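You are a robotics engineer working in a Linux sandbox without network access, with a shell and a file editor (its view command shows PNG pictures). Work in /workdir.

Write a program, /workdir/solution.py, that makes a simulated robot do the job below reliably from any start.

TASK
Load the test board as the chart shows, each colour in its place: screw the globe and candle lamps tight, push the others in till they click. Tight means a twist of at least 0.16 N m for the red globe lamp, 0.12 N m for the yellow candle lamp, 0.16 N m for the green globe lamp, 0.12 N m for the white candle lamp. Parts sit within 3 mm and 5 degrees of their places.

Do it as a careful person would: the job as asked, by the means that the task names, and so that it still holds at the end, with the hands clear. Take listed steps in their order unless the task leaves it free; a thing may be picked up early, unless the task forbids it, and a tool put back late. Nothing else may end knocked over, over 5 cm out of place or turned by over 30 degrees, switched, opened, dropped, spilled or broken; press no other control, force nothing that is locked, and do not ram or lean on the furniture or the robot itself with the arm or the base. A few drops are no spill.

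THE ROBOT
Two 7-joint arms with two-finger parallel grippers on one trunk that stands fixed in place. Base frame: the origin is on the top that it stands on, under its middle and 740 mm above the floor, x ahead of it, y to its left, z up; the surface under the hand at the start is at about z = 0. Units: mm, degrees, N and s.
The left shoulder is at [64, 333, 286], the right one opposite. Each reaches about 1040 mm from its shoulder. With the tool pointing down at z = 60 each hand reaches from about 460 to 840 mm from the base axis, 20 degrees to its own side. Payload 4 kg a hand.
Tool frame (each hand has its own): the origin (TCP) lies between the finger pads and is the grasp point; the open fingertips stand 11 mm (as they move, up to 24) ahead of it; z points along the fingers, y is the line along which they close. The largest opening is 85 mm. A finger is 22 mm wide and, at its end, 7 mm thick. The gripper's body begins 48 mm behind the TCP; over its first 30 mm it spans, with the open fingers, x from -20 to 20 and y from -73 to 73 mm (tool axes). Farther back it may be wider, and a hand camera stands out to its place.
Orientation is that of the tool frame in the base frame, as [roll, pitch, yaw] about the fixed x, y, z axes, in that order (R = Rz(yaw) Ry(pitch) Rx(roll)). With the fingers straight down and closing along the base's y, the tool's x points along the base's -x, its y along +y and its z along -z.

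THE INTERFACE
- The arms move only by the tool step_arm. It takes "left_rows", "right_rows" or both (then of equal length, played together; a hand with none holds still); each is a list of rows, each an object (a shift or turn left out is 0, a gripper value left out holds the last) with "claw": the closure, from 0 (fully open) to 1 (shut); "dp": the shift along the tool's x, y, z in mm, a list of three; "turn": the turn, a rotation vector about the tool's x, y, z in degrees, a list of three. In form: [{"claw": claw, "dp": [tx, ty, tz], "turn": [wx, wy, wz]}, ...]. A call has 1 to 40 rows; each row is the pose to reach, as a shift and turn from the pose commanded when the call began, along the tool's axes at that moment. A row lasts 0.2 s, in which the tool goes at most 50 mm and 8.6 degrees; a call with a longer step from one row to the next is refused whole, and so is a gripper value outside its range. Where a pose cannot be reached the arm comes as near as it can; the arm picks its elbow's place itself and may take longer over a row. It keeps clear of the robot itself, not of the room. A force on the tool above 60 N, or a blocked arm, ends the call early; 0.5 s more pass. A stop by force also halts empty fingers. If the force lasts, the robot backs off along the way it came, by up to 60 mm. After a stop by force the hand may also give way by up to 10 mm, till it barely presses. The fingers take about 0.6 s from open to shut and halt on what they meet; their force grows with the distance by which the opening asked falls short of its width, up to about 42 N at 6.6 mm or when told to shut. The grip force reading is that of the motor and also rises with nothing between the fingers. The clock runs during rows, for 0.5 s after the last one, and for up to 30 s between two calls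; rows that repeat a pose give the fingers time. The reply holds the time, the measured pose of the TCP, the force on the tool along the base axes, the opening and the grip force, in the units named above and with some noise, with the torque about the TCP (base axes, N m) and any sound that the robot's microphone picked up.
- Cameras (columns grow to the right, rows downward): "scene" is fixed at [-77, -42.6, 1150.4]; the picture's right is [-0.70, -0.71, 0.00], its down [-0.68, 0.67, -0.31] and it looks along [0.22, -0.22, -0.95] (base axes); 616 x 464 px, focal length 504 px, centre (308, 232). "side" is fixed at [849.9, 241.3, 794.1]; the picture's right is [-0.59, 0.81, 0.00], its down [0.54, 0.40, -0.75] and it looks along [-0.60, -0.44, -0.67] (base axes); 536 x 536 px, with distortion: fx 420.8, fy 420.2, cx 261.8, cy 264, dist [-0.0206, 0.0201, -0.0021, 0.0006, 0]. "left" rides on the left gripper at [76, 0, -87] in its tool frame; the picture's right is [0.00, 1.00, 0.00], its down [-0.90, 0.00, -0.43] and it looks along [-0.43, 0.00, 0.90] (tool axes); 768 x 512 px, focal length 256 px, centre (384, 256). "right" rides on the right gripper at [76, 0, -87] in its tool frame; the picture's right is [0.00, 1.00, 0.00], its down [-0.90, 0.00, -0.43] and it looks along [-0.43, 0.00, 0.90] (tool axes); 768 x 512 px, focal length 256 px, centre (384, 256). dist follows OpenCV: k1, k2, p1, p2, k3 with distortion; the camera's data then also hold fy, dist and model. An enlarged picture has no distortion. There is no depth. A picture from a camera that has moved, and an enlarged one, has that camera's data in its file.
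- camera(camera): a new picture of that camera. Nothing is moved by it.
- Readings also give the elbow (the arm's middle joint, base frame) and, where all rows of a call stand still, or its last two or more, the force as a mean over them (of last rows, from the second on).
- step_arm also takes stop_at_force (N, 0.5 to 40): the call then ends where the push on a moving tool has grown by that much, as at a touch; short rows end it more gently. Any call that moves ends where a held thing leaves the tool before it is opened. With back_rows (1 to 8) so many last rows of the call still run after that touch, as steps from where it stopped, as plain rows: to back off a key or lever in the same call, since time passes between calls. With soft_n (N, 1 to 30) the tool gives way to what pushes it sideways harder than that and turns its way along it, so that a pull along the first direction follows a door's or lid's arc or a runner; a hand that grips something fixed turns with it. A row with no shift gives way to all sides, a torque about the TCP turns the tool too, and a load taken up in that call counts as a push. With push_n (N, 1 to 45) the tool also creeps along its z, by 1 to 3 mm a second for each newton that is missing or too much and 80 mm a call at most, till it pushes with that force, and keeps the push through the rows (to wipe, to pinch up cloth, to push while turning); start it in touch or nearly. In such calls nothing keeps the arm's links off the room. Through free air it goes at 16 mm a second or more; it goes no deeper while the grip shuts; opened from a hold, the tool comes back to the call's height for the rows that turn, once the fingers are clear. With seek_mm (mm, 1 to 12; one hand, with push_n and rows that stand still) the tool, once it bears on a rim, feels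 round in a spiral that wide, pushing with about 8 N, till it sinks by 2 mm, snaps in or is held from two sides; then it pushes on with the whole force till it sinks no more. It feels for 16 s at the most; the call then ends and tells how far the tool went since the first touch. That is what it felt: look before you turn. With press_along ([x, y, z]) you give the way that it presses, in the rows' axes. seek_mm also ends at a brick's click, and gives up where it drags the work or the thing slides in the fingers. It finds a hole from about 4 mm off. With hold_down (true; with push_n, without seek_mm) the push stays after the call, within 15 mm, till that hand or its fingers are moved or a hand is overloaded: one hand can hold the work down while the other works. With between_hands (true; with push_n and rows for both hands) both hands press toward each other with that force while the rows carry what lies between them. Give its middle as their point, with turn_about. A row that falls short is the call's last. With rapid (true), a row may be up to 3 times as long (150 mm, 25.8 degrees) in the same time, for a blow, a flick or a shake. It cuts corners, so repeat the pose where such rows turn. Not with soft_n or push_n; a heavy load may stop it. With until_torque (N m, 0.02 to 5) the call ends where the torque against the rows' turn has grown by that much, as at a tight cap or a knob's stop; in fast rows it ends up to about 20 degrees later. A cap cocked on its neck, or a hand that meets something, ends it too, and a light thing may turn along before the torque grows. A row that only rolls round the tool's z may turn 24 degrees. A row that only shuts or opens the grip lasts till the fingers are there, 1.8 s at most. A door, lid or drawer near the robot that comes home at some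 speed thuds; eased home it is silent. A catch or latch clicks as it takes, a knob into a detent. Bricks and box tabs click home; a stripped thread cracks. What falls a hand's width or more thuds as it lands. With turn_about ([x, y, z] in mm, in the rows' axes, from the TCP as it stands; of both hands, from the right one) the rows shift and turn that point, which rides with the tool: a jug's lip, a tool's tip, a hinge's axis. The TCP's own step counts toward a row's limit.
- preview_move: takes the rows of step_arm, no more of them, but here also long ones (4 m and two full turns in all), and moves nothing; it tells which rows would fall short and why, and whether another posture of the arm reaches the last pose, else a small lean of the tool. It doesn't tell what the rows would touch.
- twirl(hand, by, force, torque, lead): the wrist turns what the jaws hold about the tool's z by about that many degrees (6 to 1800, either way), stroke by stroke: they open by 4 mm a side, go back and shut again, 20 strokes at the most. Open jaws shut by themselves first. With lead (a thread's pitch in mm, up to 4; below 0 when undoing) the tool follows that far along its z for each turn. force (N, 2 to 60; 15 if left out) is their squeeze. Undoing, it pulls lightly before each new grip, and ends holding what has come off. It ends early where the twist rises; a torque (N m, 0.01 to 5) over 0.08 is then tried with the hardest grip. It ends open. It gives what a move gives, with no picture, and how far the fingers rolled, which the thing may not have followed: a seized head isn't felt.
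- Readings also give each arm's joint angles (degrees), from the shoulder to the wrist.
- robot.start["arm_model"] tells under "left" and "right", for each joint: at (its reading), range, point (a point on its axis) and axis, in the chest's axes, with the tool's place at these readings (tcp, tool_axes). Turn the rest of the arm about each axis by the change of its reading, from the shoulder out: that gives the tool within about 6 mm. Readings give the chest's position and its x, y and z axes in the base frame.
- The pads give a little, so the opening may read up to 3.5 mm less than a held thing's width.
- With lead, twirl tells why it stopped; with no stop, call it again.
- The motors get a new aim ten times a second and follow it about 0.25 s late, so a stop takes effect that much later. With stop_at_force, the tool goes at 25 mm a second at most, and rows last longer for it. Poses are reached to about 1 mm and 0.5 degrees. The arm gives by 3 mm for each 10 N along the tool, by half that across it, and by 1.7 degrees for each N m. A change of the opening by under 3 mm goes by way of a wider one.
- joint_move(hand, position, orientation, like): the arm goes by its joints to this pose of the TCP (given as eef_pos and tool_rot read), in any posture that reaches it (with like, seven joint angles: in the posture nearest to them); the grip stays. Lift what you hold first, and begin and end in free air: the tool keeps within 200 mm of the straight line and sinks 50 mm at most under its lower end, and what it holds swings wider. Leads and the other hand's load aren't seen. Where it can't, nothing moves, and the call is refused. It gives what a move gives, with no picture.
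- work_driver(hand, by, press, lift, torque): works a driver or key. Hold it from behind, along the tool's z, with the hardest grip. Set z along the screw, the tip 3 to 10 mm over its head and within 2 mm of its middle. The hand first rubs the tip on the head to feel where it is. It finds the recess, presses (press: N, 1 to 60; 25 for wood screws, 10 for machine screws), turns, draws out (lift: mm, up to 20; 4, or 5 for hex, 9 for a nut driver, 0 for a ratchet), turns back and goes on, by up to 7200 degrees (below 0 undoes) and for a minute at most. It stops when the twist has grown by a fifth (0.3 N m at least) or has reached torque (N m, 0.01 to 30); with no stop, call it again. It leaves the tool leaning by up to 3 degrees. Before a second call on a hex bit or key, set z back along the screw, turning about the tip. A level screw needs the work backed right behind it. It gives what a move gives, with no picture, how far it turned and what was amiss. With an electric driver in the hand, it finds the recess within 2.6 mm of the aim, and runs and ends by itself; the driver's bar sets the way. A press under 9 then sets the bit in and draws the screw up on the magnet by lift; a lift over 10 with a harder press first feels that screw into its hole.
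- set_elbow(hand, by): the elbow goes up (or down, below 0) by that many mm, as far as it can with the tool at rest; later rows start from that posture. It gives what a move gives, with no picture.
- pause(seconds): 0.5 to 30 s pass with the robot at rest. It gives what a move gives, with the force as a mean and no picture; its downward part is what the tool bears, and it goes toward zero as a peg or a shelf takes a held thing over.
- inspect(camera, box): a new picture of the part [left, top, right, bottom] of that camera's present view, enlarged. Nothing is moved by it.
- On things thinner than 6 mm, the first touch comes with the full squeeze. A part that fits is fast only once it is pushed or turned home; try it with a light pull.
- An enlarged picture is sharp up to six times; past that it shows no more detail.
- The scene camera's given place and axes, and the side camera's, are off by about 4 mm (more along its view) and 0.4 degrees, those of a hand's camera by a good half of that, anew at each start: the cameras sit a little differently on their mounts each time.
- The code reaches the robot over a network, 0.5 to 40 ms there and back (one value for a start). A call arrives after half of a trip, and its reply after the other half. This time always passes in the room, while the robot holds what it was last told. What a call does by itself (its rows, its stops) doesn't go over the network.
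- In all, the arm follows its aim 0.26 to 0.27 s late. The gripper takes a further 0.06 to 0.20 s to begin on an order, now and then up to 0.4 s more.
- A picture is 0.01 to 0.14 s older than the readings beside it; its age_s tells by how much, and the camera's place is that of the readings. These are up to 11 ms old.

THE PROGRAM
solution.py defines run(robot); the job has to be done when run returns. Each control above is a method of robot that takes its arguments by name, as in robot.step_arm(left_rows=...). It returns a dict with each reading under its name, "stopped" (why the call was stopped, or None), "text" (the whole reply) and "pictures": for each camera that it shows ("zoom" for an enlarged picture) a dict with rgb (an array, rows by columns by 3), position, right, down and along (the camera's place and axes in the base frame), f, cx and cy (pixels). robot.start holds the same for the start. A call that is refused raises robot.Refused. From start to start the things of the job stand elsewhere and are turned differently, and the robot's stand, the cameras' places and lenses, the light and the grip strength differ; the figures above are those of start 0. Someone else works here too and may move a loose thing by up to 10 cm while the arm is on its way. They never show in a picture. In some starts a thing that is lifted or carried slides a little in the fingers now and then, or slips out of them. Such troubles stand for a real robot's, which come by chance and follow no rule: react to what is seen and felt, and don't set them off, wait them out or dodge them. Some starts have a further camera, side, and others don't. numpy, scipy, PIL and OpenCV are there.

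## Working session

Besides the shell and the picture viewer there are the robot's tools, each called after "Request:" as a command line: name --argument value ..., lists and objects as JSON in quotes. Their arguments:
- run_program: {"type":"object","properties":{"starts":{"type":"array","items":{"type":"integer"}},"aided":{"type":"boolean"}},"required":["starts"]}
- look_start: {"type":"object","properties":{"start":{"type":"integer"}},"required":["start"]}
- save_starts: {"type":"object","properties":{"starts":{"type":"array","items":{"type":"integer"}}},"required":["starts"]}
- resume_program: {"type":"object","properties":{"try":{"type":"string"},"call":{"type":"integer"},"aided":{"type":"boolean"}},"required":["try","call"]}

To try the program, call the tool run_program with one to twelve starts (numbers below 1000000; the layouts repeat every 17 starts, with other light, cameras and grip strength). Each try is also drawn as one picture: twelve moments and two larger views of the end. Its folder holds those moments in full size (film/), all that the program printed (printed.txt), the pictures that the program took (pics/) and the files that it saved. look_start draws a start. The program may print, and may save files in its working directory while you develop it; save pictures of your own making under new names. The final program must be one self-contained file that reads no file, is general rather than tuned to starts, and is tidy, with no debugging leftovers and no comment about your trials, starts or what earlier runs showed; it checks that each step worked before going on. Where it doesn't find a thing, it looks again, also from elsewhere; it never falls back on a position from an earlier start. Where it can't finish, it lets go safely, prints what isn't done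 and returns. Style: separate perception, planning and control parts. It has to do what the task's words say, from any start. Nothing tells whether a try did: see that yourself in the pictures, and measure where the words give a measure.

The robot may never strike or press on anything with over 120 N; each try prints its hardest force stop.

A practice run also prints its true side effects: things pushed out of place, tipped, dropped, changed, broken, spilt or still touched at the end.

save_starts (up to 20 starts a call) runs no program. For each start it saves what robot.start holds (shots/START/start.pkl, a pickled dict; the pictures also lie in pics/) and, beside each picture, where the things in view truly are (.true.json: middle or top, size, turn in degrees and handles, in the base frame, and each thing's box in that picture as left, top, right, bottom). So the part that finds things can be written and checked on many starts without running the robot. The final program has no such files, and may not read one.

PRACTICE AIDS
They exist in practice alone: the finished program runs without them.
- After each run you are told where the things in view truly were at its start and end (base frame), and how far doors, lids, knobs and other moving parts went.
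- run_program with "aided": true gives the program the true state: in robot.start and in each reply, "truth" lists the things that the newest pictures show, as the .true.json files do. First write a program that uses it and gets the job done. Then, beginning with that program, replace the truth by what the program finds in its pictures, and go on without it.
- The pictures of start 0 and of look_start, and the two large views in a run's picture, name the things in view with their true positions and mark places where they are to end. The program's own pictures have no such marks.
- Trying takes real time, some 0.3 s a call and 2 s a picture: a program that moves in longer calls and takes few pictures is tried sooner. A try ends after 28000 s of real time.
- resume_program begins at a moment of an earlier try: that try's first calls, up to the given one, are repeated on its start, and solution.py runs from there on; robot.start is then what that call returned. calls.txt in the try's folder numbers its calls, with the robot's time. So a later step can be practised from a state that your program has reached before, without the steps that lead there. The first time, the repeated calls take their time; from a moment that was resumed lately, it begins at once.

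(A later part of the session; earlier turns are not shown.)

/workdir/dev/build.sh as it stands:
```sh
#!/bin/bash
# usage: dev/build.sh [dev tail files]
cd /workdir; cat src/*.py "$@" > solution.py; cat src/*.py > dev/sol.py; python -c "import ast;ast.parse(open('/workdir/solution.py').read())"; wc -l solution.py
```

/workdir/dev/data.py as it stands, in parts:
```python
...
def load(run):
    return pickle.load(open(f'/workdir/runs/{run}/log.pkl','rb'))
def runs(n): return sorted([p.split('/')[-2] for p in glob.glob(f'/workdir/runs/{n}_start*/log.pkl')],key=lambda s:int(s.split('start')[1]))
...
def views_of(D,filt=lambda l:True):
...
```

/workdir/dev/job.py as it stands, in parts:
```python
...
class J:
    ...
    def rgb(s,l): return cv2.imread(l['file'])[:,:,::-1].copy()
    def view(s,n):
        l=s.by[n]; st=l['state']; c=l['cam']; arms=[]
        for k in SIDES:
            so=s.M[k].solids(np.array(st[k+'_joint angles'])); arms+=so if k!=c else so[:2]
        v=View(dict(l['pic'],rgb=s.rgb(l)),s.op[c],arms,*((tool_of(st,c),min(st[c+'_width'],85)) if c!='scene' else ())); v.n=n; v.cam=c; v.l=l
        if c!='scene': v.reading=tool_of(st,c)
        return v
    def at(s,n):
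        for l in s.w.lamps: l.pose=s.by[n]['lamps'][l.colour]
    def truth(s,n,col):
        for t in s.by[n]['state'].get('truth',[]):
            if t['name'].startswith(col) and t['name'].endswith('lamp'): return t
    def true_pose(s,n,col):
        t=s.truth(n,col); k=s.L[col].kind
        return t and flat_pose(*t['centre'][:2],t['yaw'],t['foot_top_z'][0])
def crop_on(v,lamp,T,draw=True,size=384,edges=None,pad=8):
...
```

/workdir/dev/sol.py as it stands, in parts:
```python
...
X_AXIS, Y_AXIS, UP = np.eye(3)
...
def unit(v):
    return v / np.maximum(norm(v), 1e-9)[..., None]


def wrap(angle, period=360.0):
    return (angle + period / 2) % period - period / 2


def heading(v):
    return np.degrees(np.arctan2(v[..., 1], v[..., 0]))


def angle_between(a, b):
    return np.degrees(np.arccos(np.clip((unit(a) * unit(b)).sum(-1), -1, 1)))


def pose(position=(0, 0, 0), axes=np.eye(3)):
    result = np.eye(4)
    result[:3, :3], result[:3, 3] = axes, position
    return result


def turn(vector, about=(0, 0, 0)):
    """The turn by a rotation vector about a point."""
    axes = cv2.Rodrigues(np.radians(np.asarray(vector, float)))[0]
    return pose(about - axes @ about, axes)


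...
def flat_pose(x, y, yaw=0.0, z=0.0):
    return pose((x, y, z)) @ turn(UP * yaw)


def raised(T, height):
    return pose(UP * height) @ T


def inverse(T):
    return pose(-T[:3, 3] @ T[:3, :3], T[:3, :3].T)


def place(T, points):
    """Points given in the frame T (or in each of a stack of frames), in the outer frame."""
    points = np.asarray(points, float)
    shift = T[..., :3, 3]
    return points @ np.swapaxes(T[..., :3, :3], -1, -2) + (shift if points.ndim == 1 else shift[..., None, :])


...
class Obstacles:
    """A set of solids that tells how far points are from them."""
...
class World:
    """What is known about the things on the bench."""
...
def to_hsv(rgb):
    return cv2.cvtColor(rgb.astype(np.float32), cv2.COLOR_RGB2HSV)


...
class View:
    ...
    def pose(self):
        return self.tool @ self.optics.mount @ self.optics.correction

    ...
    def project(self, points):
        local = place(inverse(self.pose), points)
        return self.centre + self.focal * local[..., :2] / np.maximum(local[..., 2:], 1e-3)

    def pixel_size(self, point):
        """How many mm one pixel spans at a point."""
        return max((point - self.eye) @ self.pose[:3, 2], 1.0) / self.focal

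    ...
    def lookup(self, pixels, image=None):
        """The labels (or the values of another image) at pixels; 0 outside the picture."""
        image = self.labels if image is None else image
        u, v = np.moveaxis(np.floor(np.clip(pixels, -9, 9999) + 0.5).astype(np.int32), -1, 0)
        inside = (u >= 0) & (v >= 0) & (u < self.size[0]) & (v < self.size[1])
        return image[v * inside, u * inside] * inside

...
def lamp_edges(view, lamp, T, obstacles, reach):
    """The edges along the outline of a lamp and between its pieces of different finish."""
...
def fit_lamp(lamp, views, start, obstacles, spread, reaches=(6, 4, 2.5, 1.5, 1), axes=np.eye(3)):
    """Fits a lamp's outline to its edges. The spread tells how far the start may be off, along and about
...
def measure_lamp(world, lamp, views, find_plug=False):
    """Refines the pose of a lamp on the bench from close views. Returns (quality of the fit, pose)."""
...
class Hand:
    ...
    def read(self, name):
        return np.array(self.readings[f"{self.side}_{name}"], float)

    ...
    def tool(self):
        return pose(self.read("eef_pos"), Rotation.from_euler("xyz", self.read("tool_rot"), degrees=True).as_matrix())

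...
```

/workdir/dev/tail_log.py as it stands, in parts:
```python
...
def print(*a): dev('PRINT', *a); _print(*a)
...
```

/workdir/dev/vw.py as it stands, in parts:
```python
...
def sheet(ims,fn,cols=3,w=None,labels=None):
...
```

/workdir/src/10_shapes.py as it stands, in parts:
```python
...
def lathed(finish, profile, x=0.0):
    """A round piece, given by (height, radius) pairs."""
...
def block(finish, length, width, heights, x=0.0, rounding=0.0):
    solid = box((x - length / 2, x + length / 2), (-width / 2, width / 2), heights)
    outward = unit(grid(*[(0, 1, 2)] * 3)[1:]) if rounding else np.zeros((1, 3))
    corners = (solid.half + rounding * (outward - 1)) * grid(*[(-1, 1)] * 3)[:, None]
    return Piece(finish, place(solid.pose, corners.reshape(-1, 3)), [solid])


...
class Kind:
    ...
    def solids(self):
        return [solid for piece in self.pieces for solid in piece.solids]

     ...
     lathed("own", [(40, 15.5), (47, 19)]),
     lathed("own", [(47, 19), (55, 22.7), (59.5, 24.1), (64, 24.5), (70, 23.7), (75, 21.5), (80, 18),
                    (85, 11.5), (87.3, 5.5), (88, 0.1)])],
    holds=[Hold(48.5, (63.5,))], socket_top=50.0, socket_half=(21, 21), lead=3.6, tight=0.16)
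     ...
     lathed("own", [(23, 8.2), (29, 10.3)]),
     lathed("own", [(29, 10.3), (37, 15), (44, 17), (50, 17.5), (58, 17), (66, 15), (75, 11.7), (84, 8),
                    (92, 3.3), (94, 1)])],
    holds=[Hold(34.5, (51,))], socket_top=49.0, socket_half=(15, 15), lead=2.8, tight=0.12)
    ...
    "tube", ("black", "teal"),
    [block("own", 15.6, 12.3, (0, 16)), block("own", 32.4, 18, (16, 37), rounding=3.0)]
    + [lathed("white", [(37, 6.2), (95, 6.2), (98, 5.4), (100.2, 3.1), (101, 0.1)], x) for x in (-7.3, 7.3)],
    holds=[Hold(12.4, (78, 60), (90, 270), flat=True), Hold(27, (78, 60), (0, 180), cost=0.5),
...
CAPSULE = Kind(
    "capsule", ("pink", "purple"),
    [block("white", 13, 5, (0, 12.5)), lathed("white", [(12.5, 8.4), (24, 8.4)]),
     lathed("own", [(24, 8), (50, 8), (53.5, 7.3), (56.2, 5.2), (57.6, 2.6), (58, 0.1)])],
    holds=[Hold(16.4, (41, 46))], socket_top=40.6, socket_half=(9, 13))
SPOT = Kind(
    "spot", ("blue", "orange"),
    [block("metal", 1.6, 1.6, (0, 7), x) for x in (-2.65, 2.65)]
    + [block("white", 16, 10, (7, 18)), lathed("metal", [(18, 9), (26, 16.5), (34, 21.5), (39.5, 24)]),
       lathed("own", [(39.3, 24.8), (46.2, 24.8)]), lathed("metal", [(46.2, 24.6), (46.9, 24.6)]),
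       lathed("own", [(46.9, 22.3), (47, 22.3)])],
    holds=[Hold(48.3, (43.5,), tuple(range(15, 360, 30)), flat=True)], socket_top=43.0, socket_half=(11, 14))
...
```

View /workdir/v/m_spot.png

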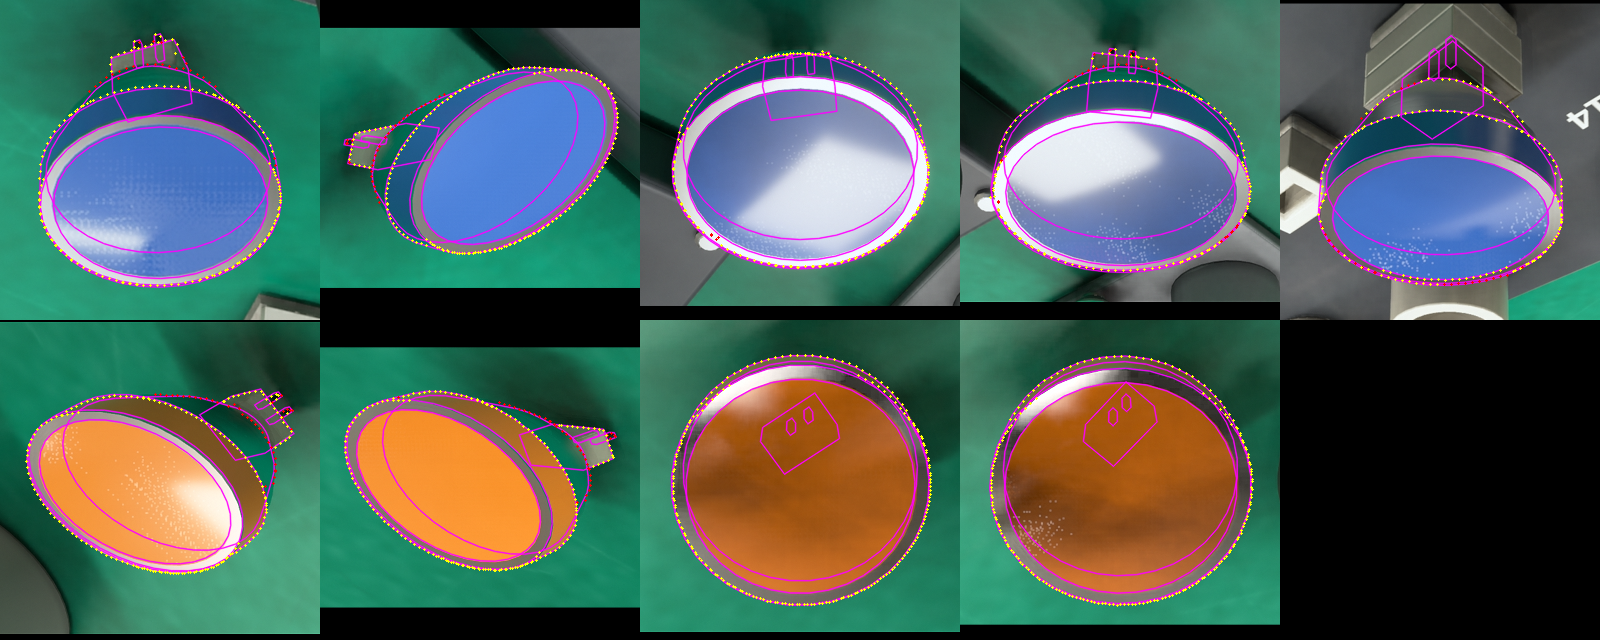

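View /workdir/v/m_tube.png

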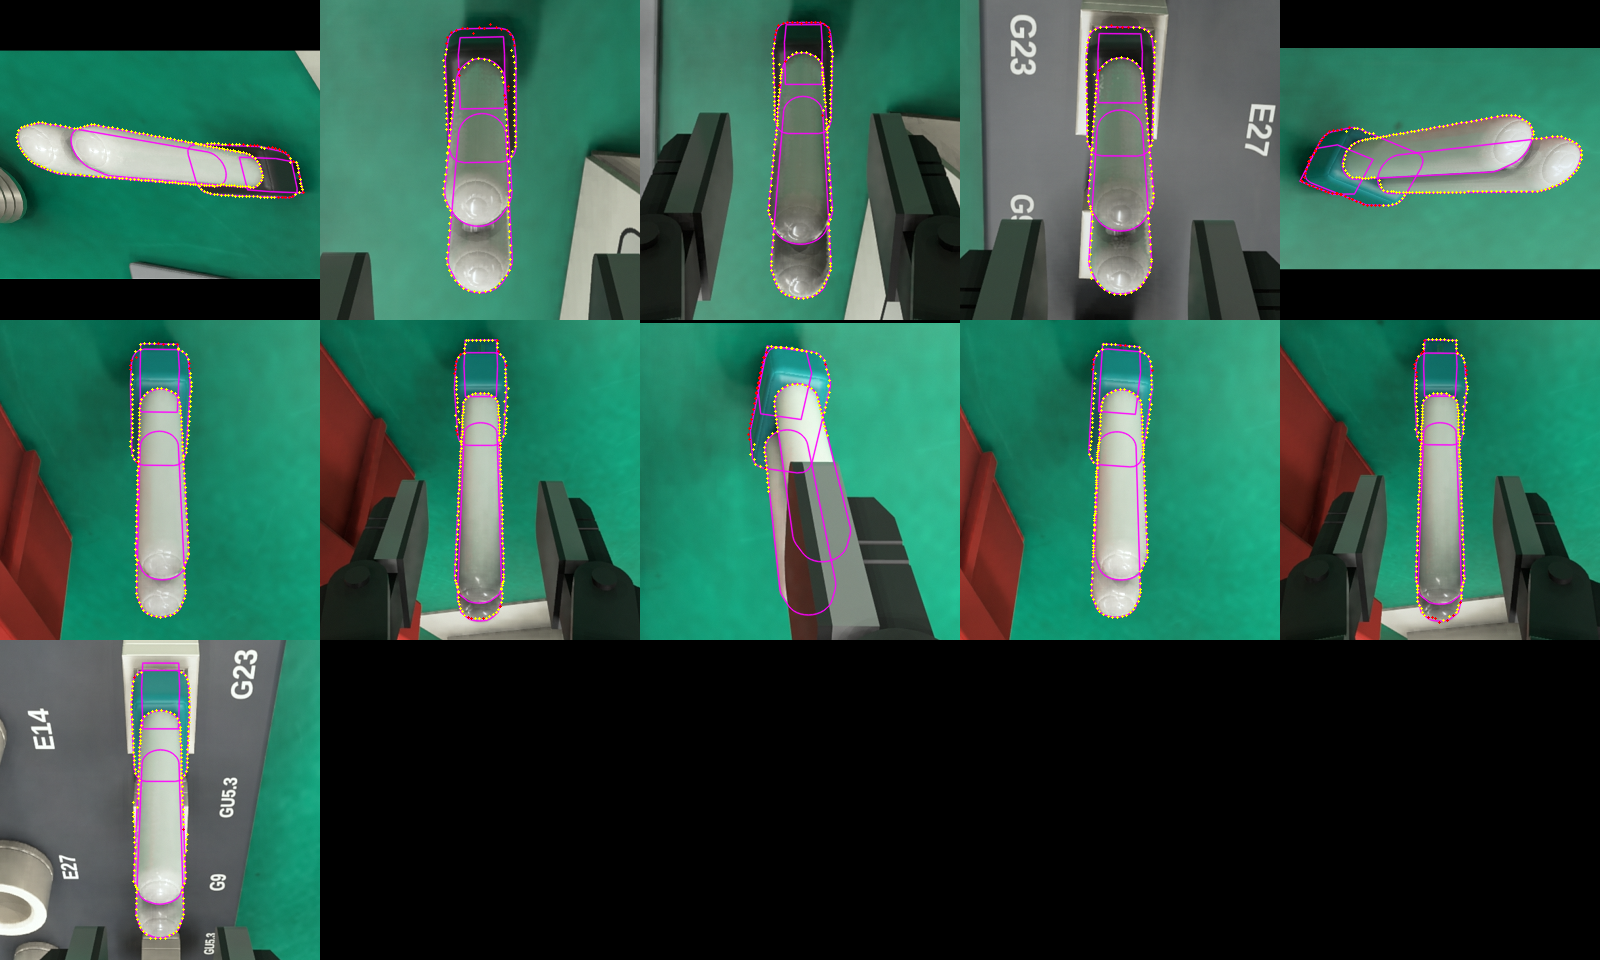

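View /workdir/v/m_globe.png

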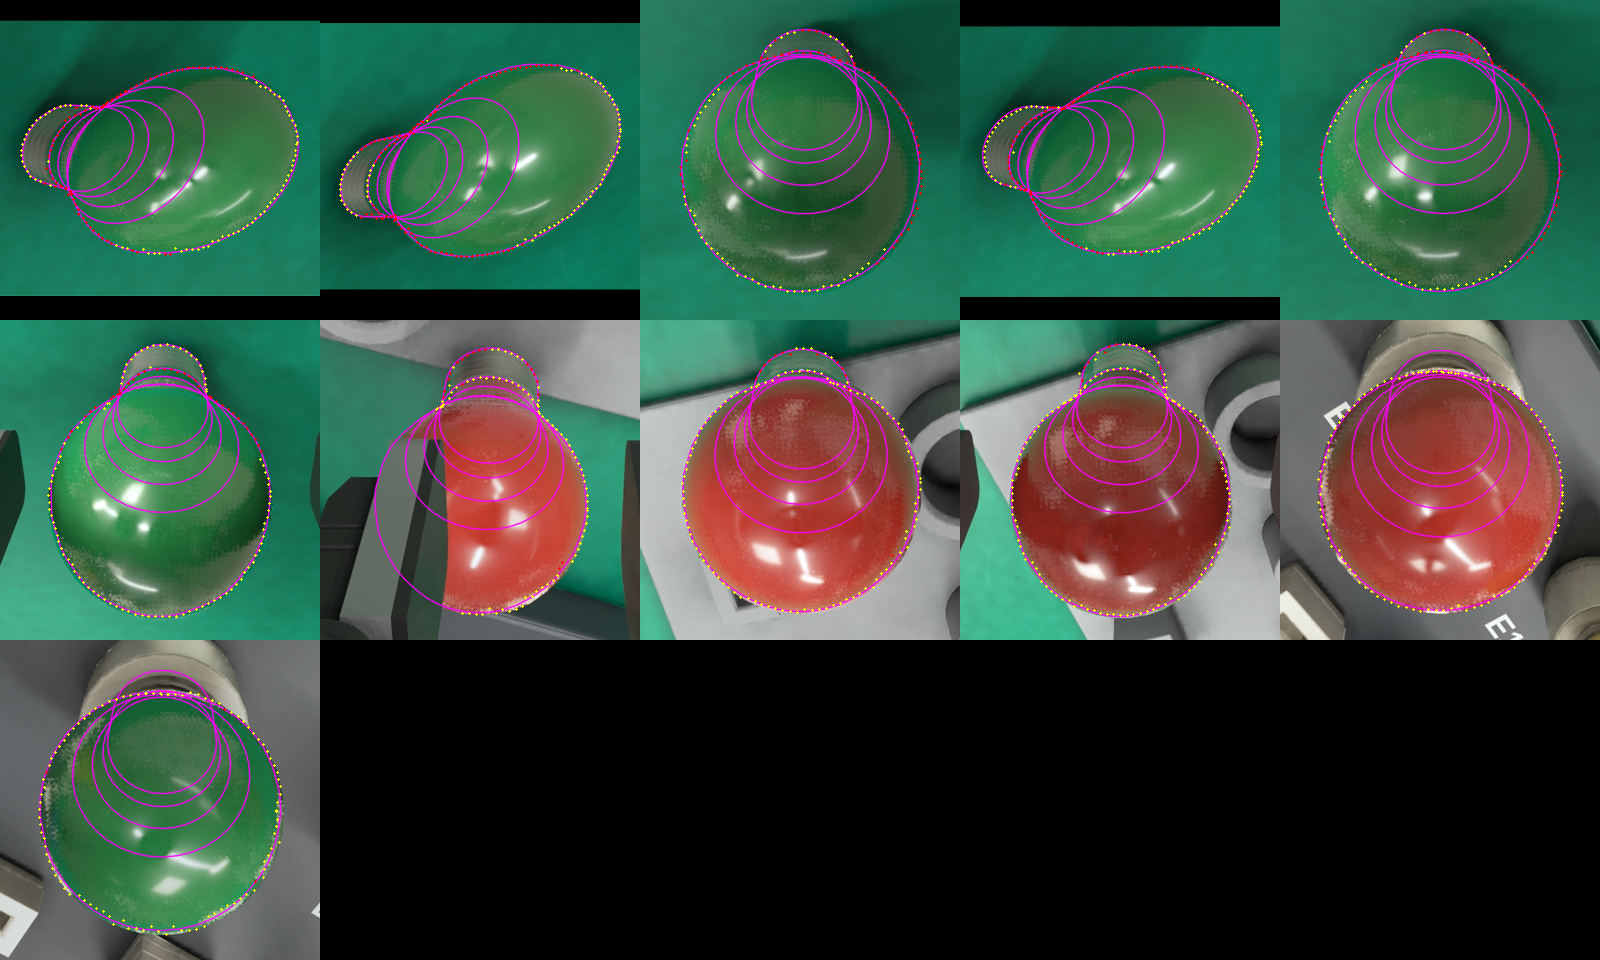

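```bash
cd /workdir && python - <<'E'
import re
p='src/10_shapes.py'; s=open(p).read()
s=s.replace("""[(47, 19), (55, 22.7), (59.5, 24.1), (64, 24.5), (70, 23.7), (75, 21.5), (80, 18),
                    (85, 11.5), (87.3, 5.5), (88, 0.1)]""","""[(47, 19), (55, 22.7), (59.5, 24), (64, 24.2), (69.5, 23), (74.5, 20.9), (79.5, 17.5),
                    (85, 11.3), (87.3, 5.5), (88, 0.1)]""")
s=s.replace("""(66, 15), (75, 11.7), (84, 8),
                    (92, 3.3), (94, 1)]""","""(66, 15.2), (75, 12.2), (84.3, 8.4),
                    (91.2, 4.8), (93.6, 3.1), (94.5, 0.5)]""")
s=s.replace("""block("own", 32.4, 18, (16, 37), rounding=3.0)]""","""block("own", 32, 17.6, (16, 36.5), rounding=3.8)]""")
s=s.replace("""[(37, 6.2), (95, 6.2), (98, 5.4), (100.2, 3.1), (101, 0.1)], x) for x in (-7.3, 7.3)]""","""[(36.3, 6.05), (95, 6.05), (98, 5.3), (100.2, 3.1), (101, 0.1)], x) for x in (-7.2, 7.2)]""")
s=s.replace("""[block("white", 16, 10, (7, 18)), lathed("metal", [(18, 9), (26, 16.5), (34, 21.5), (39.5, 24)]),
       lathed("own", [(39.3, 24.8), (46.2, 24.8)]), lathed("metal", [(46.2, 24.6), (46.9, 24.6)]),
       lathed("own", [(46.9, 22.3), (47, 22.3)])]""","""[block("white", 15.6, 9.8, (7.4, 18)), lathed("metal", [(17.8, 9.3), (25.6, 16.9), (34, 21.4), (39.5, 24)]),
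       lathed("own", [(39.5, 25.1), (46.4, 25.1)]), lathed("metal", [(46.4, 25), (47, 25)]),
       lathed("own", [(47, 22.3), (47.1, 22.3)])]""")
open(p,'w').write(s)
E
dev/build.sh; grep -rn -i "slid\|slip" runs/00[2-7]*/printed.txt | head -20; ls runs/010_start0; cat > dev/h1.py <<'E'
from job import *
j=J(sys.argv[1]); w=j.w
def err(l,T,t):
    c=l.kind.corners; return f"{place(T,(c.min(0)+c.max(0))/2)-t['centre']} tilt {angle_between(T[:3,2],UP):.1f}/{t['tilt']} dyaw {wrap(heading(T[:3,0])-t['yaw'],180):.1f}"
V=[];cur=None
for l in j.log:
    if l['key']!='zoom': continue
    tag=l['tag'].split(':')
    if tag[0] not in('examine','pick') or l['held']: continue
    c=tag[1]; n=l['n']; t=j.truth(n,'purple' if c=='pink' else c)
    if tag[0]=='examine' and (cur!=c or V[-1].l['tag'].startswith('pick') or len(V)>=2): V=[]; j.at(n)
    cur=c; V.append(j.view(n)); L=j.L[c]
    if not t or L.pose is None: continue
    plug=L.kind in(SPOT,CAPSULE)
    if plug and len(V)==1: continue
    t0=time.time(); q,T=measure_lamp(w,L,V,plug and tag[0]=='examine'); L.pose=T
    print(n,c,len(V),f'q {q:.2f}',err(L,T,t),f'{time.time()-t0:.1f}s')
E
cd dev && python h1.py 010_start0
```

```text
2070 solution.py
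calls.txt
dev.txt
film
film.png
job.pkl
pics
printed.txt
solution.py
69 green 1 q 0.27 [ 1.2 -1.1 -2. ] tilt 3.9/0 dyaw 61.8 0.2s
91 green 2 q 0.22 [ 0.3 -1.1 -0.7] tilt 3.9/0 dyaw 70.1 0.3s
94 green 3 q 0.22 [ 0.4 -1.2 -0.8] tilt 3.9/0 dyaw 74.4 0.4s
98 yellow 1 q 0.67 [-0.6  0.4  1. ] tilt 0.0/0 dyaw -35.1 0.2s
100 yellow 2 q 0.68 [-0.7  0.2  0.6] tilt 0.0/0 dyaw -33.9 0.4s
103 yellow 3 q 0.61 [-0.7  0.1  0.5] tilt 0.0/0 dyaw -58.7 0.3s
145 white 1 q 0.49 [-0.1  0.   0.5] tilt 0.0/0 dyaw 75.7 0.2s
148 white 2 q 0.61 [0.1 0.  0.1] tilt 0.0/0 dyaw 78.2 0.2s
150 white 3 q 0.60 [0.2 0.1 0.2] tilt 0.0/0 dyaw 81.2 0.3s
197 blue 2 q 0.56 [-0.2  0.1 -0.4] tilt 0.0/0 dyaw 4.7 2.0s
201 blue 3 q 0.57 [-0.1  0.2 -0.5] tilt 0.0/0 dyaw -0.7 0.5s
204 blue 4 q 0.55 [ 0.   0.2 -0.6] tilt 0.0/0 dyaw -0.5 0.6s
267 blue 2 q 0.58 [-0.4  0.5 -0. ] tilt 57.7/58 dyaw 67.2 2.0s
269 blue 3 q 0.51 [-0.2  0.7 -0. ] tilt 58.3/58 dyaw 72.0 0.5s
272 blue 4 q 0.46 [-0.2  0.7  0. ] tilt 58.3/58 dyaw -84.3 0.6s
289 pink 2 q 0.67 [0.  0.5 0.2] tilt 0.0/0 dyaw -0.5 1.7s
295 pink 2 q 0.68 [ 0.1 -0.1  0.5] tilt 0.0/0 dyaw -1.2 1.6s
303 pink 2 q 0.69 [ 0.3 -0.   0.5] tilt 0.0/0 dyaw -1.3 1.5s
308 black 1 q 0.84 [0.8 0.3 0. ] tilt 0.0/0 dyaw 0.1 0.2s
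311 black 2 q 0.69 [ 0.7  0.5 -0.2] tilt 0.0/0 dyaw 0.2 0.5s
314 black 3 q 0.68 [ 0.7  0.5 -0.3] tilt 0.0/0 dyaw 0.3 0.5s
345 teal 1 q 0.61 [ 0.2 -1.7 -2.1] tilt 0.8/0 dyaw -0.2 0.3s
347 teal 2 q 0.65 [ 0.1 -0.3 -0.5] tilt 0.8/0 dyaw 0.3 0.4s
350 teal 3 q 0.65 [ 0.  -0.3 -0.5] tilt 0.8/0 dyaw 0.1 0.5s
408 teal 1 q 0.59 [ 0.4 -0.1 -1.9] tilt 0.8/0 dyaw 0.0 0.2s
410 teal 2 q 0.66 [ 0.1 -0.6 -0.3] tilt 0.8/0 dyaw 0.6 0.4s
413 teal 3 q 0.67 [ 0.1 -0.4 -0.8] tilt 0.8/0 dyaw 0.5 0.5s
434 orange 2 q 0.63 [-0.2 -0.3 -0.3] tilt 0.0/0 dyaw -0.0 2.0s
437 orange 3 q 0.59 [-0.2 -0.1 -0.3] tilt 0.0/0 dyaw -0.0 0.6s
440 orange 4 q 0.60 [-0.2 -0.1 -0.3] tilt 0.0/0 dyaw 0.1 0.7s
466 orange 2 q 0.64 [0.5 0.2 1. ] tilt 64.4/64 dyaw 2.6 2.7s
468 orange 3 q 0.61 [0.6 0.3 0.9] tilt 64.4/64 dyaw 2.1 0.8s
471 orange 4 q 0.41 [-2.5 -1.   1.3] tilt 68.9/64 dyaw 4.0 0.8s
537 red 1 q 0.45 [-0.5 -0.1  0.5] tilt 0.0/0 dyaw -25.6 0.2s
539 red 2 q 0.44 [-0.5  0.2 -0.4] tilt 0.0/0 dyaw -25.7 0.3s
542 red 3 q 0.45 [-0.5  0.2 -0.6] tilt 0.0/0 dyaw -23.2 0.4s
585 green 1 q 0.31 [ 0.5  0.1 -0.2] tilt 0.0/0 dyaw -81.4 0.2s
588 green 2 q 0.24 [-0.4 -0.1  0.4] tilt 0.0/0 dyaw 73.7 0.3s
591 green 3 q 0.31 [ 0.3  0.1 -0.5] tilt 0.0/0 dyaw 50.1 0.4s
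643 orange 2 q 0.41 [-3.4  1.1 -1. ] tilt 67.4/64 dyaw 5.7 2.0s
650 orange 2 q 0.61 [-0.  -0.3  0.5] tilt 64.7/64 dyaw 7.2 2.2s
653 orange 3 q 0.61 [ 0.1 -0.3  0.3] tilt 64.3/64 dyaw 2.1 0.6s
655 orange 4 q 0.61 [ 0.1 -0.3  0.2] tilt 64.3/64 dyaw 2.1 0.8s
672 orange 2 q 0.26 [-8.   0.4 -2.7] tilt 69.5/64 dyaw -25.0 2.4s
674 orange 3 q 0.56 [-0.4  0.8  0.4] tilt 64.9/64 dyaw -25.6 0.8s
677 orange 4 q 0.60 [-0.2  0.6 -0. ] tilt 63.9/64 dyaw -19.4 1.2s
697 pink 2 q 0.70 [ 2.1 -0.4  2.2] tilt 0.0/0 dyaw -1.2 1.6s
```

```bash
cd /workdir && cat > dev/h2.py <<'E'
from job import *
j=J(sys.argv[1]); w=j.w
def err(l,T,t):
    c=l.kind.corners; return f"{place(T,(c.min(0)+c.max(0))/2)-t['centre']} t{angle_between(T[:3,2],UP):.1f}/{t['tilt']} y{wrap(heading(T[:3,0])-t['yaw'],180):.0f}"
prev=None; ims=[]; held0=None
for l in j.log:
    if l['key']!='zoom': continue
    tag=l['tag'].split(':'); n=l['n']
    if not l['held']: prev=l; held0=None; continue
    c=l['held'][0]; L=j.L[c]; t=j.truth(n,c); j.at(n); v=j.view(n)
    if held0 is None:
        tp=j.truth(prev['n'],c)
        if tp['tilt']: continue
        T0=j.true_pose(prev['n'],c); 
        if abs(wrap(heading(T0[:3,0])-heading(L.pose[:3,0])))>90: T0=T0@turn(UP*180)
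        held0=l['held'][1]@inverse(L.pose)@T0; k=0
    k+=1
    if k>2: continue
    ob=Obstacles(w.solids(without=[L])); ax=v.tool[:3,:3]
    out=f"{n} {c:6s}"
    for slide in (0,6):
        T=raised(v.tool@held0,slide)
        q0,A=fit_lamp(L,[v],T,ob,(.5,.3,.5,.5,.7,.7),(1.5,1,1),ax); q1,B=fit_lamp(L,[v],T,ob,(1,.3,5,.5,1.5,.7),axes=ax)
        out+=(f" prior {err(L,T,t)} tight {q0:.2f} {err(L,A,t)}" if not slide else f"\n        slid: tight {q0:.2f}")+f" loose {q1:.2f} {err(L,B,t)}"
        if not slide: ims.append(crop_on(v,L,A,True,320,lamp_edges(v,L,A,ob,1)))
    print(out)
sheet(ims[:20],'../v/a.png',5)
E
cd dev && python h2.py 010_start0
```

```text
108 yellow prior [ 0.3 -0.9  1. ] t0.1/0 y-0 tight 0.58 [-0.1 -0.3 -0.1] t0.7/0 y0 loose 0.70 [ 0.5 -0.3 -1.3] t0.5/0 y0
        slid: tight 0.06 loose 0.69 [ 0.4 -0.3 -1.2] t0.6/0 y0
110 yellow prior [-0.3 -1.3  0.9] t0.7/0 y9 tight 0.52 [-0.1 -1.   0.1] t0.3/0 y9 loose 0.60 [ 0.7 -1.6 -1.8] t0.5/0 y9
        slid: tight 0.16 loose 0.61 [ 0.6 -1.6 -1.7] t0.5/0 y9
154 white  prior [-0.8 -0.6  1.3] t0.3/1 y1 tight 0.53 [-0.4  0.2  0.9] t0.9/1 y1 loose 0.51 [-0.3  0.1  0.6] t0.9/1 y1
        slid: tight 0.03 loose 0.51 [-0.4  0.3  0.8] t0.9/1 y1
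156 white  prior [-0.5 -0.8  1.2] t1.2/0 y1 tight 0.45 [-0.  -0.1  0.9] t0.5/0 y1 loose 0.49 [-0.   0.   0.5] t0.4/0 y1
        slid: tight 0.11 loose 0.52 [0.  0.1 0.7] t0.4/0 y1
208 blue   prior [ 0.2 -0.6  0.3] t0.1/1 y-0 tight 0.57 [ 0.3 -0.1 -0.4] t0.5/1 y-0 loose 0.58 [-0.2 -0.4 -0.8] t0.6/1 y-0
        slid: tight 0.24 loose 0.24 [-1.1 -1.7  4. ] t1.2/1 y-0
210 blue   prior [-0.1 -0.8  0.7] t0.9/0 y-0 tight 0.69 [ 0.3 -0.3  0.1] t0.5/0 y0 loose 0.70 [ 0.2 -0.3 -0. ] t0.5/0 y0
        slid: tight 0.16 loose 0.42 [-0.4 -0.9  1.7] t10.8/0 y0
318 black  prior [-0.4 -0.8  0.6] t0.1/0 y0 tight 0.62 [-0.2  0.3  0.1] t0.7/0 y-0 loose 0.66 [-0.2  0.1 -0.7] t0.6/0 y-0
        slid: tight 0.31 loose 0.65 [-0.2  0.3 -0.3] t0.3/0 y0
320 black  prior [-0.7 -1.1  0.5] t4.3/4 y0 tight 0.62 [-0.3  0.1 -0.2] t4.3/4 y-0 loose 0.65 [-0.3  0.   1.4] t2.4/4 y0
        slid: tight 0.29 loose 0.65 [-0.3  0.   1.4] t2.4/4 y0
355 teal   prior [-0.5 -0.2  1.6] t0.3/0 y2 tight 0.60 [-1.2 -0.8  0.8] t0.6/0 y1 loose 0.65 [-0.6  0.8 -1.3] t0.5/0 y1
        slid: tight 0.35 loose 0.64 [-0.4  1.6 -2.1] t0.7/0 y2
357 teal   prior [ 0.5 -0.5  2. ] t0.3/0 y1 tight 0.72 [-0.  -1.1  1. ] t1.0/0 y1 loose 0.79 [ 0.  -0.2 -0. ] t1.0/0 y0
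        slid: tight 0.44 loose 0.78 [ 0.   0.  -0.2] t0.9/0 y0
417 teal   prior [ 0.4 -1.   0.1] t0.1/0 y0 tight 0.60 [-0.  -0.7  0.1] t0.2/0 y0 loose 0.61 [ 1.6  4.1 -5.8] t0.5/0 y0
        slid: tight 0.40 loose 0.61 [ 0.6  1.2 -2. ] t0.5/0 y0
419 teal   prior [-0.  -0.8  0.6] t0.3/0 y-0 tight 0.78 [-0.6 -0.6  0.5] t0.9/0 y-0 loose 0.80 [-0.5 -0.3  0.2] t1.1/0 y-0
        slid: tight 0.45 loose 0.79 [-0.5 -0.   0.1] t1.1/0 y-0
444 orange prior [ 0.5 -0.3  0.7] t0.1/1 y-0 tight 0.70 [-0.1 -0.2  0.6] t0.2/1 y-0 loose 0.65 [ 1.2 -0.7 -4.5] t0.7/1 y-0
        slid: tight 0.16 loose 0.68 [ 3.  -1.4 -3.4] t6.8/1 y-0
446 orange prior [ 0.4 -0.1  0.3] t1.3/1 y0 tight 0.69 [-0.2  0.   0.2] t1.0/1 y0 loose 0.64 [ 0.9 -0.5 -4.9] t0.6/1 y0
        slid: tight 0.22 loose 0.30 [ 2.3 -1.   2.4] t5.0/1 y0
547 red    prior [ 0.4 -0.6  0.7] t0.0/0 y0 tight 0.46 [ 0.3  0.1 -0.2] t0.1/0 y-0 loose 0.40 [ 0.2 -0.  -1.1] t0.9/0 y0
        slid: tight 0.13 loose 0.35 [ 0.3 -1.1 -0.8] t2.1/0 y-0
549 red    prior [ 0.4 -0.1  1.4] t4.0/4 y0 tight 0.51 [-0.3  0.1  0.4] t4.1/4 y0 loose 0.47 [-0.1 -0.1 -0.3] t4.0/4 y0
        slid: tight 0.20 loose 0.25 [-0.2  0.4  6.4] t3.7/4 y0
595 green  prior [ 0.3 -0.9  2.6] t0.2/0 y0 tight 0.24 [ 0.1 -0.9  2.2] t0.5/0 y0 loose 0.32 [ 0.9 -0.  -0. ] t0.6/0 y0
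        slid: tight 0.21 loose 0.32 [ 0.7 -0.1  0.2] t0.4/0 y0
597 green  prior [-1.   0.6  2.4] t2.1/2 y1 tight 0.32 [-0.9  1.   1.4] t2.6/2 y1 loose 0.33 [ 1.  -2.1 -0.3] t7.4/2 y1
        slid: tight 0.16 loose 0.33 [ 1.1 -2.1 -0.2] t7.4/2 y1
```

View /workdir/v/a.png

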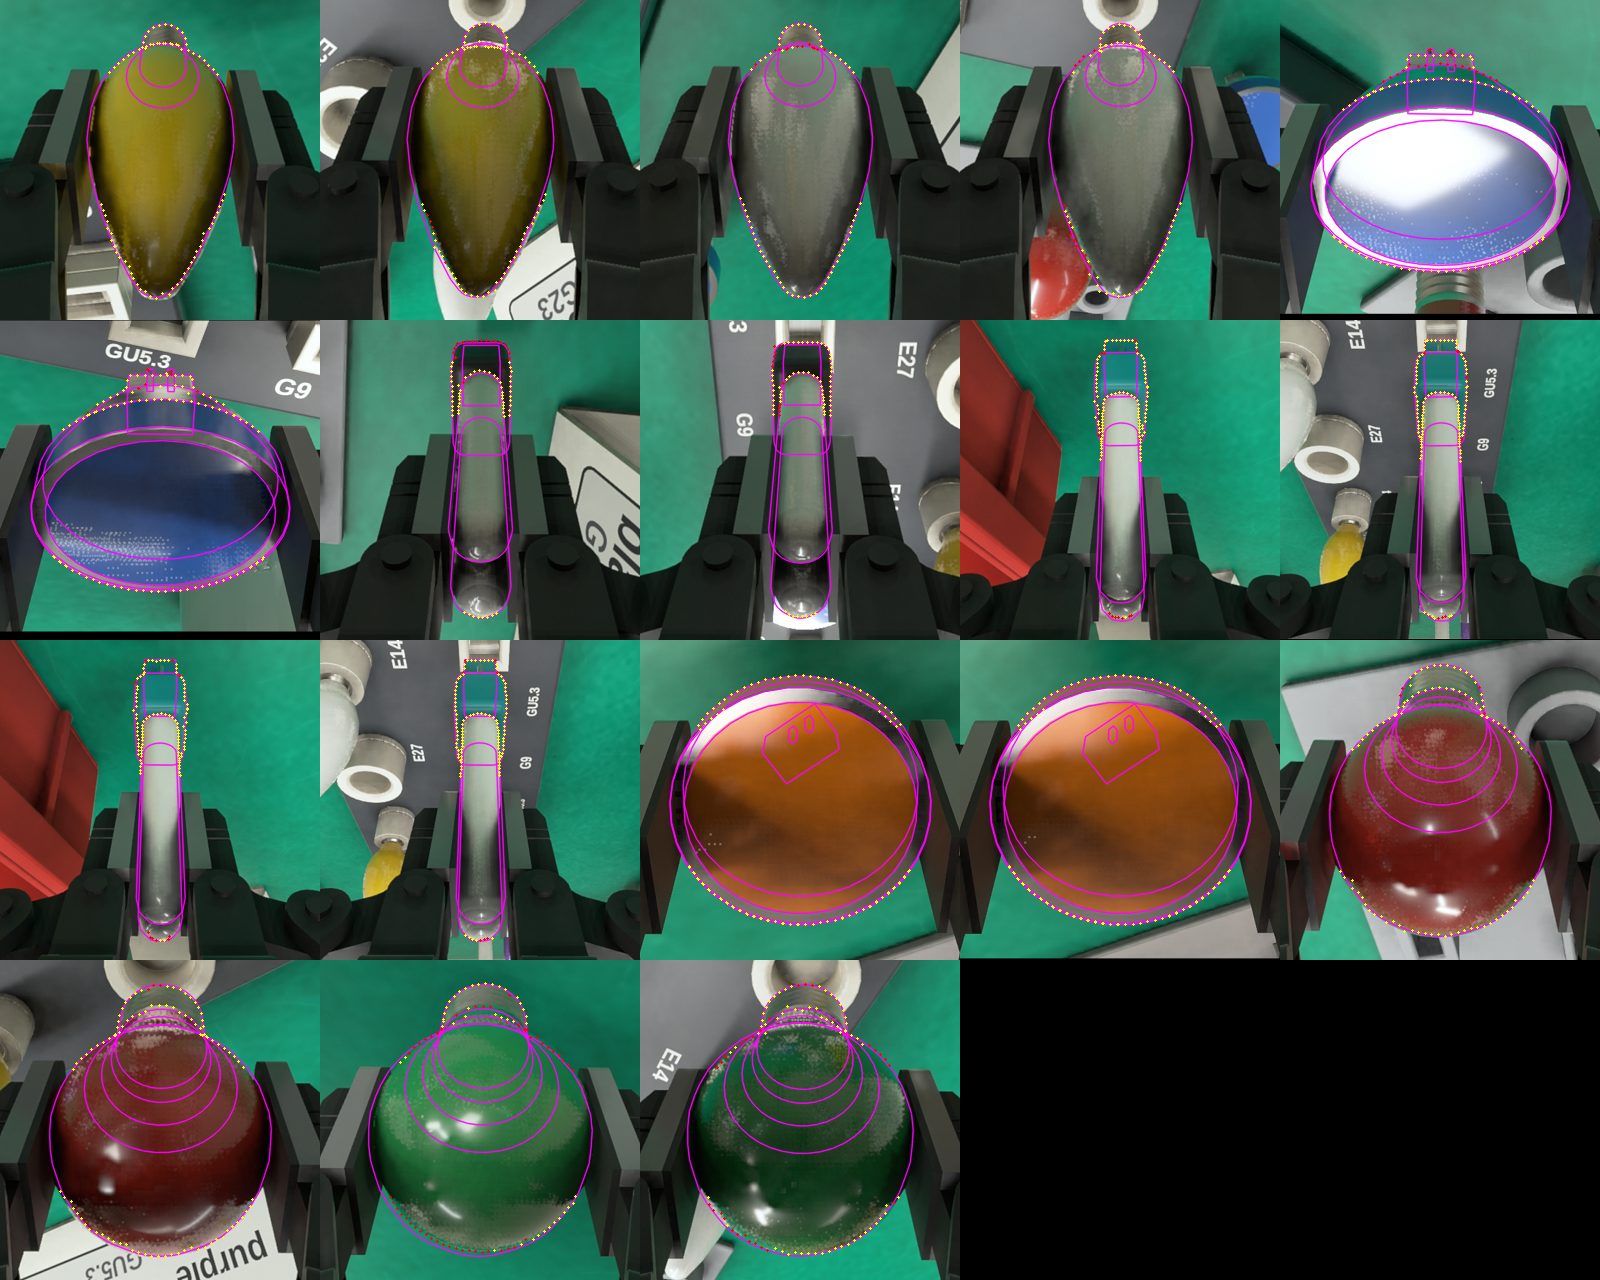

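```bash
cd /workdir && cat > dev/c1.py <<'E'
from job import *
def stat(v,L,T):
    p,n,f=L.kind.surface; P=place(T,p); ok=(f=='own')&((n@T[:3,:3].T*unit(v.eye-P)).sum(1)>.6)
    px=v.project(P[ok]); lab=v.lookup(px)
    if (lab>0).sum()<.8*len(lab) or v.pixel_size(P[0])>2.4: return None
    u=np.round(px[lab>0]).astype(int); rgb=(v.rgb[u[:,1],u[:,0]]*v.optics.gains); m=np.median(rgb,0); h=to_hsv(m[None,None])[0,0]
    return h
def show(name,V,T,cols):
    w=World([]); out=name
    for c in cols:
        L=[l for l in w.lamps if l.colour==c][0]; t=T.get(c)
        if not t or t['tilt']: continue
        P=flat_pose(*t['centre'][:2],0,t['foot_top_z'][0]); out+=f'\n   {c}: '+' '.join(f"{v.cam[0]}{h[0]:.0f}/{h[1]:.2f}/{h[2]:.2f}" for v in V if (h:=stat(v,L,P)) is not None and not(140<h[0]<175))[:170]
    print(out)
cols=sys.argv[1].split(',')
for r in runs('009'):
    D=load(r); V=views_of(D); show(r,V,truth(D),cols)
j=J('010_start0'); T={c:t for l in j.log[:40] for c in cols if (t:=j.truth(l['n'],c))}
show('010',[j.view(l['n']) for l in j.log[:30]],T,cols); print({k:o.gains*255 for k,o in j.op.items()})
show('010b',[j.view(l['n']) for l in j.log if 'pink' in l['tag']],T,cols)
E
cd dev && python c1.py pink,purple
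```

```text
009_start1
   purple: r261/0.44/0.42 r265/0.44/0.42 l243/0.28/0.39 l270/0.39/0.56 l273/0.45/0.72 l272/0.48/0.62
009_start3
   pink: r332/0.27/0.73 r41/0.12/0.42 r343/0.25/0.56 r346/0.23/0.39 r340/0.17/0.44 l6/0.12/0.55 l340/0.22/0.53
   purple: l234/0.32/0.43 l269/0.35/0.40 l189/0.18/0.61 l271/0.37/0.62 l269/0.40/0.61 l245/0.26/0.38
009_start4
   pink: r327/0.18/0.69 r336/0.25/0.58 r341/0.28/0.55 r345/0.16/0.62 r342/0.24/0.44 r330/0.24/0.61
   purple: l277/0.46/0.53 r271/0.42/0.37 r271/0.42/0.38 l261/0.35/0.49 l258/0.39/0.59 l273/0.45/0.64 l272/0.45/0.50 l221/0.36/0.27
009_start5
   pink: l343/0.31/0.63 s340/0.29/0.65 r331/0.18/0.71 r336/0.35/0.68 r334/0.30/0.64 r338/0.33/0.57 r334/0.31/0.56 r329/0.28/0.64 l342/0.29/0.62 l344/0.30/0.63 s340/0.28/0.65
   purple: l273/0.37/0.64 r273/0.45/0.48 s281/0.39/0.35 r253/0.31/0.45 r253/0.32/0.40 r266/0.36/0.48 r270/0.40/0.49 l259/0.29/0.38 l269/0.28/0.54 l277/0.47/0.64 l280/0.40/0.46 s275/
009_start6
   pink: r335/0.34/0.69 s312/0.09/0.67 r336/0.31/0.71 r341/0.32/0.63 r329/0.28/0.71 r345/0.29/0.66 r338/0.29/0.71 l332/0.22/0.51
   purple: s245/0.22/0.46 r257/0.39/0.42 r260/0.41/0.41 r252/0.36/0.44 l254/0.35/0.33 l271/0.46/0.53 l269/0.46/0.67 l273/0.48/0.60 s249/0.24/0.45
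009_start8
   pink: r341/0.30/0.44 r318/0.14/0.62 r325/0.16/0.60 r342/0.33/0.52 r328/0.23/0.63
   purple: l264/0.38/0.55 r267/0.41/0.37 l250/0.33/0.57 l213/0.29/0.44 l268/0.43/0.51 l257/0.38/0.40
009_start9
   pink: l280/0.02/0.86 r334/0.32/0.69 r342/0.30/0.63 r332/0.31/0.60 r337/0.33/0.66 r339/0.32/0.62 l244/0.04/0.86 l339/0.28/0.71
   purple: s191/0.45/0.40 l267/0.41/0.63 l269/0.44/0.58 l271/0.46/0.56 l266/0.43/0.55 l267/0.45/0.53 l266/0.36/0.40 s190/0.46/0.44
009_start11
   pink: l346/0.32/0.45 r346/0.20/0.57 s342/0.36/0.56 r342/0.33/0.60 r342/0.36/0.66 r39/0.05/0.47 r91/0.17/0.45 r343/0.33/0.62 l336/0.24/0.45 l344/0.34/0.56 l330/0.22/0.81 l333/0.
   purple: l275/0.40/0.40 r250/0.28/0.39 s265/0.34/0.38 r261/0.31/0.37 r274/0.45/0.46 l271/0.33/0.50 l278/0.35/0.46 l274/0.42/0.62 l271/0.47/0.54 l273/0.44/0.64 l241/0.25/0.32 s267/
009_start12
   pink: r344/0.34/0.52 r341/0.35/0.63 r0/0.24/0.65 r2/0.14/0.48 r346/0.28/0.45 r345/0.32/0.59 l340/0.27/0.56
   purple: l216/0.30/0.44 r264/0.34/0.43 r45/0.50/0.66 r49/0.71/0.68 l252/0.25/0.62 l176/0.24/0.56 l262/0.37/0.59 l260/0.33/0.61 l268/0.43/0.50 l244/0.32/0.35
009_start14
   pink: l358/0.19/0.49 r336/0.34/0.71 r335/0.33/0.79 r335/0.31/0.72 r329/0.18/0.64 r341/0.30/0.46 r341/0.32/0.53 l345/0.24/0.62 l337/0.31/0.68 l341/0.30/0.51
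   purple: l219/0.29/0.47 r268/0.48/0.44 r269/0.42/0.44 r269/0.47/0.40 r272/0.45/0.45 l257/0.24/0.68 l248/0.35/0.58 l265/0.41/0.52 l270/0.46/0.53 l228/0.31/0.52 l218/0.38/0.27
009_start15
   pink: s44/0.06/0.45 r338/0.32/0.73 r333/0.24/0.65 r338/0.28/0.70 r343/0.30/0.61 l347/0.30/0.60 l346/0.23/0.45 s60/0.06/0.49
   purple: l265/0.42/0.61 l264/0.43/0.47 l271/0.45/0.62 l269/0.39/0.40
009_start16
   pink: s334/0.21/0.57 r336/0.27/0.68 r337/0.32/0.60 r345/0.30/0.59 r348/0.28/0.67 r349/0.19/0.57 l344/0.26/0.53 l336/0.36/0.70 l337/0.30/0.50 s340/0.19/0.58
   purple: r265/0.37/0.38 l266/0.43/0.55 l263/0.42/0.41 l271/0.46/0.62 l271/0.46/0.47 l267/0.45/0.47 l269/0.45/0.50 l275/0.43/0.46
010
   pink: r340/0.26/0.45 r334/0.30/0.74 r341/0.28/0.52 r338/0.25/0.48
   purple: l271/0.46/0.62 s270/0.42/0.56 r272/0.46/0.47 r270/0.44/0.42 r270/0.42/0.44 r271/0.44/0.46 r267/0.45/0.44 r275/0.40/0.37 l274/0.44/0.58 l266/0.42/0.57 r274/0.47/0.50 r271/
{'left': array([0.9, 0.9, 1. ], dtype=float32), 'right': array([0.9, 0.8, 0.9], dtype=float32), 'scene': array([0.9, 0.9, 1. ], dtype=float32)}
010b
   pink: 
   purple: r269/0.46/0.36 r266/0.46/0.38 r269/0.42/0.37 r269/0.43/0.45 r272/0.43/0.37 r272/0.44/0.44 r272/0.45/0.42 r268/0.45/0.47 r270/0.46/0.48 r271/0.45/0.50 r271/0.44/0.40 r270/
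```

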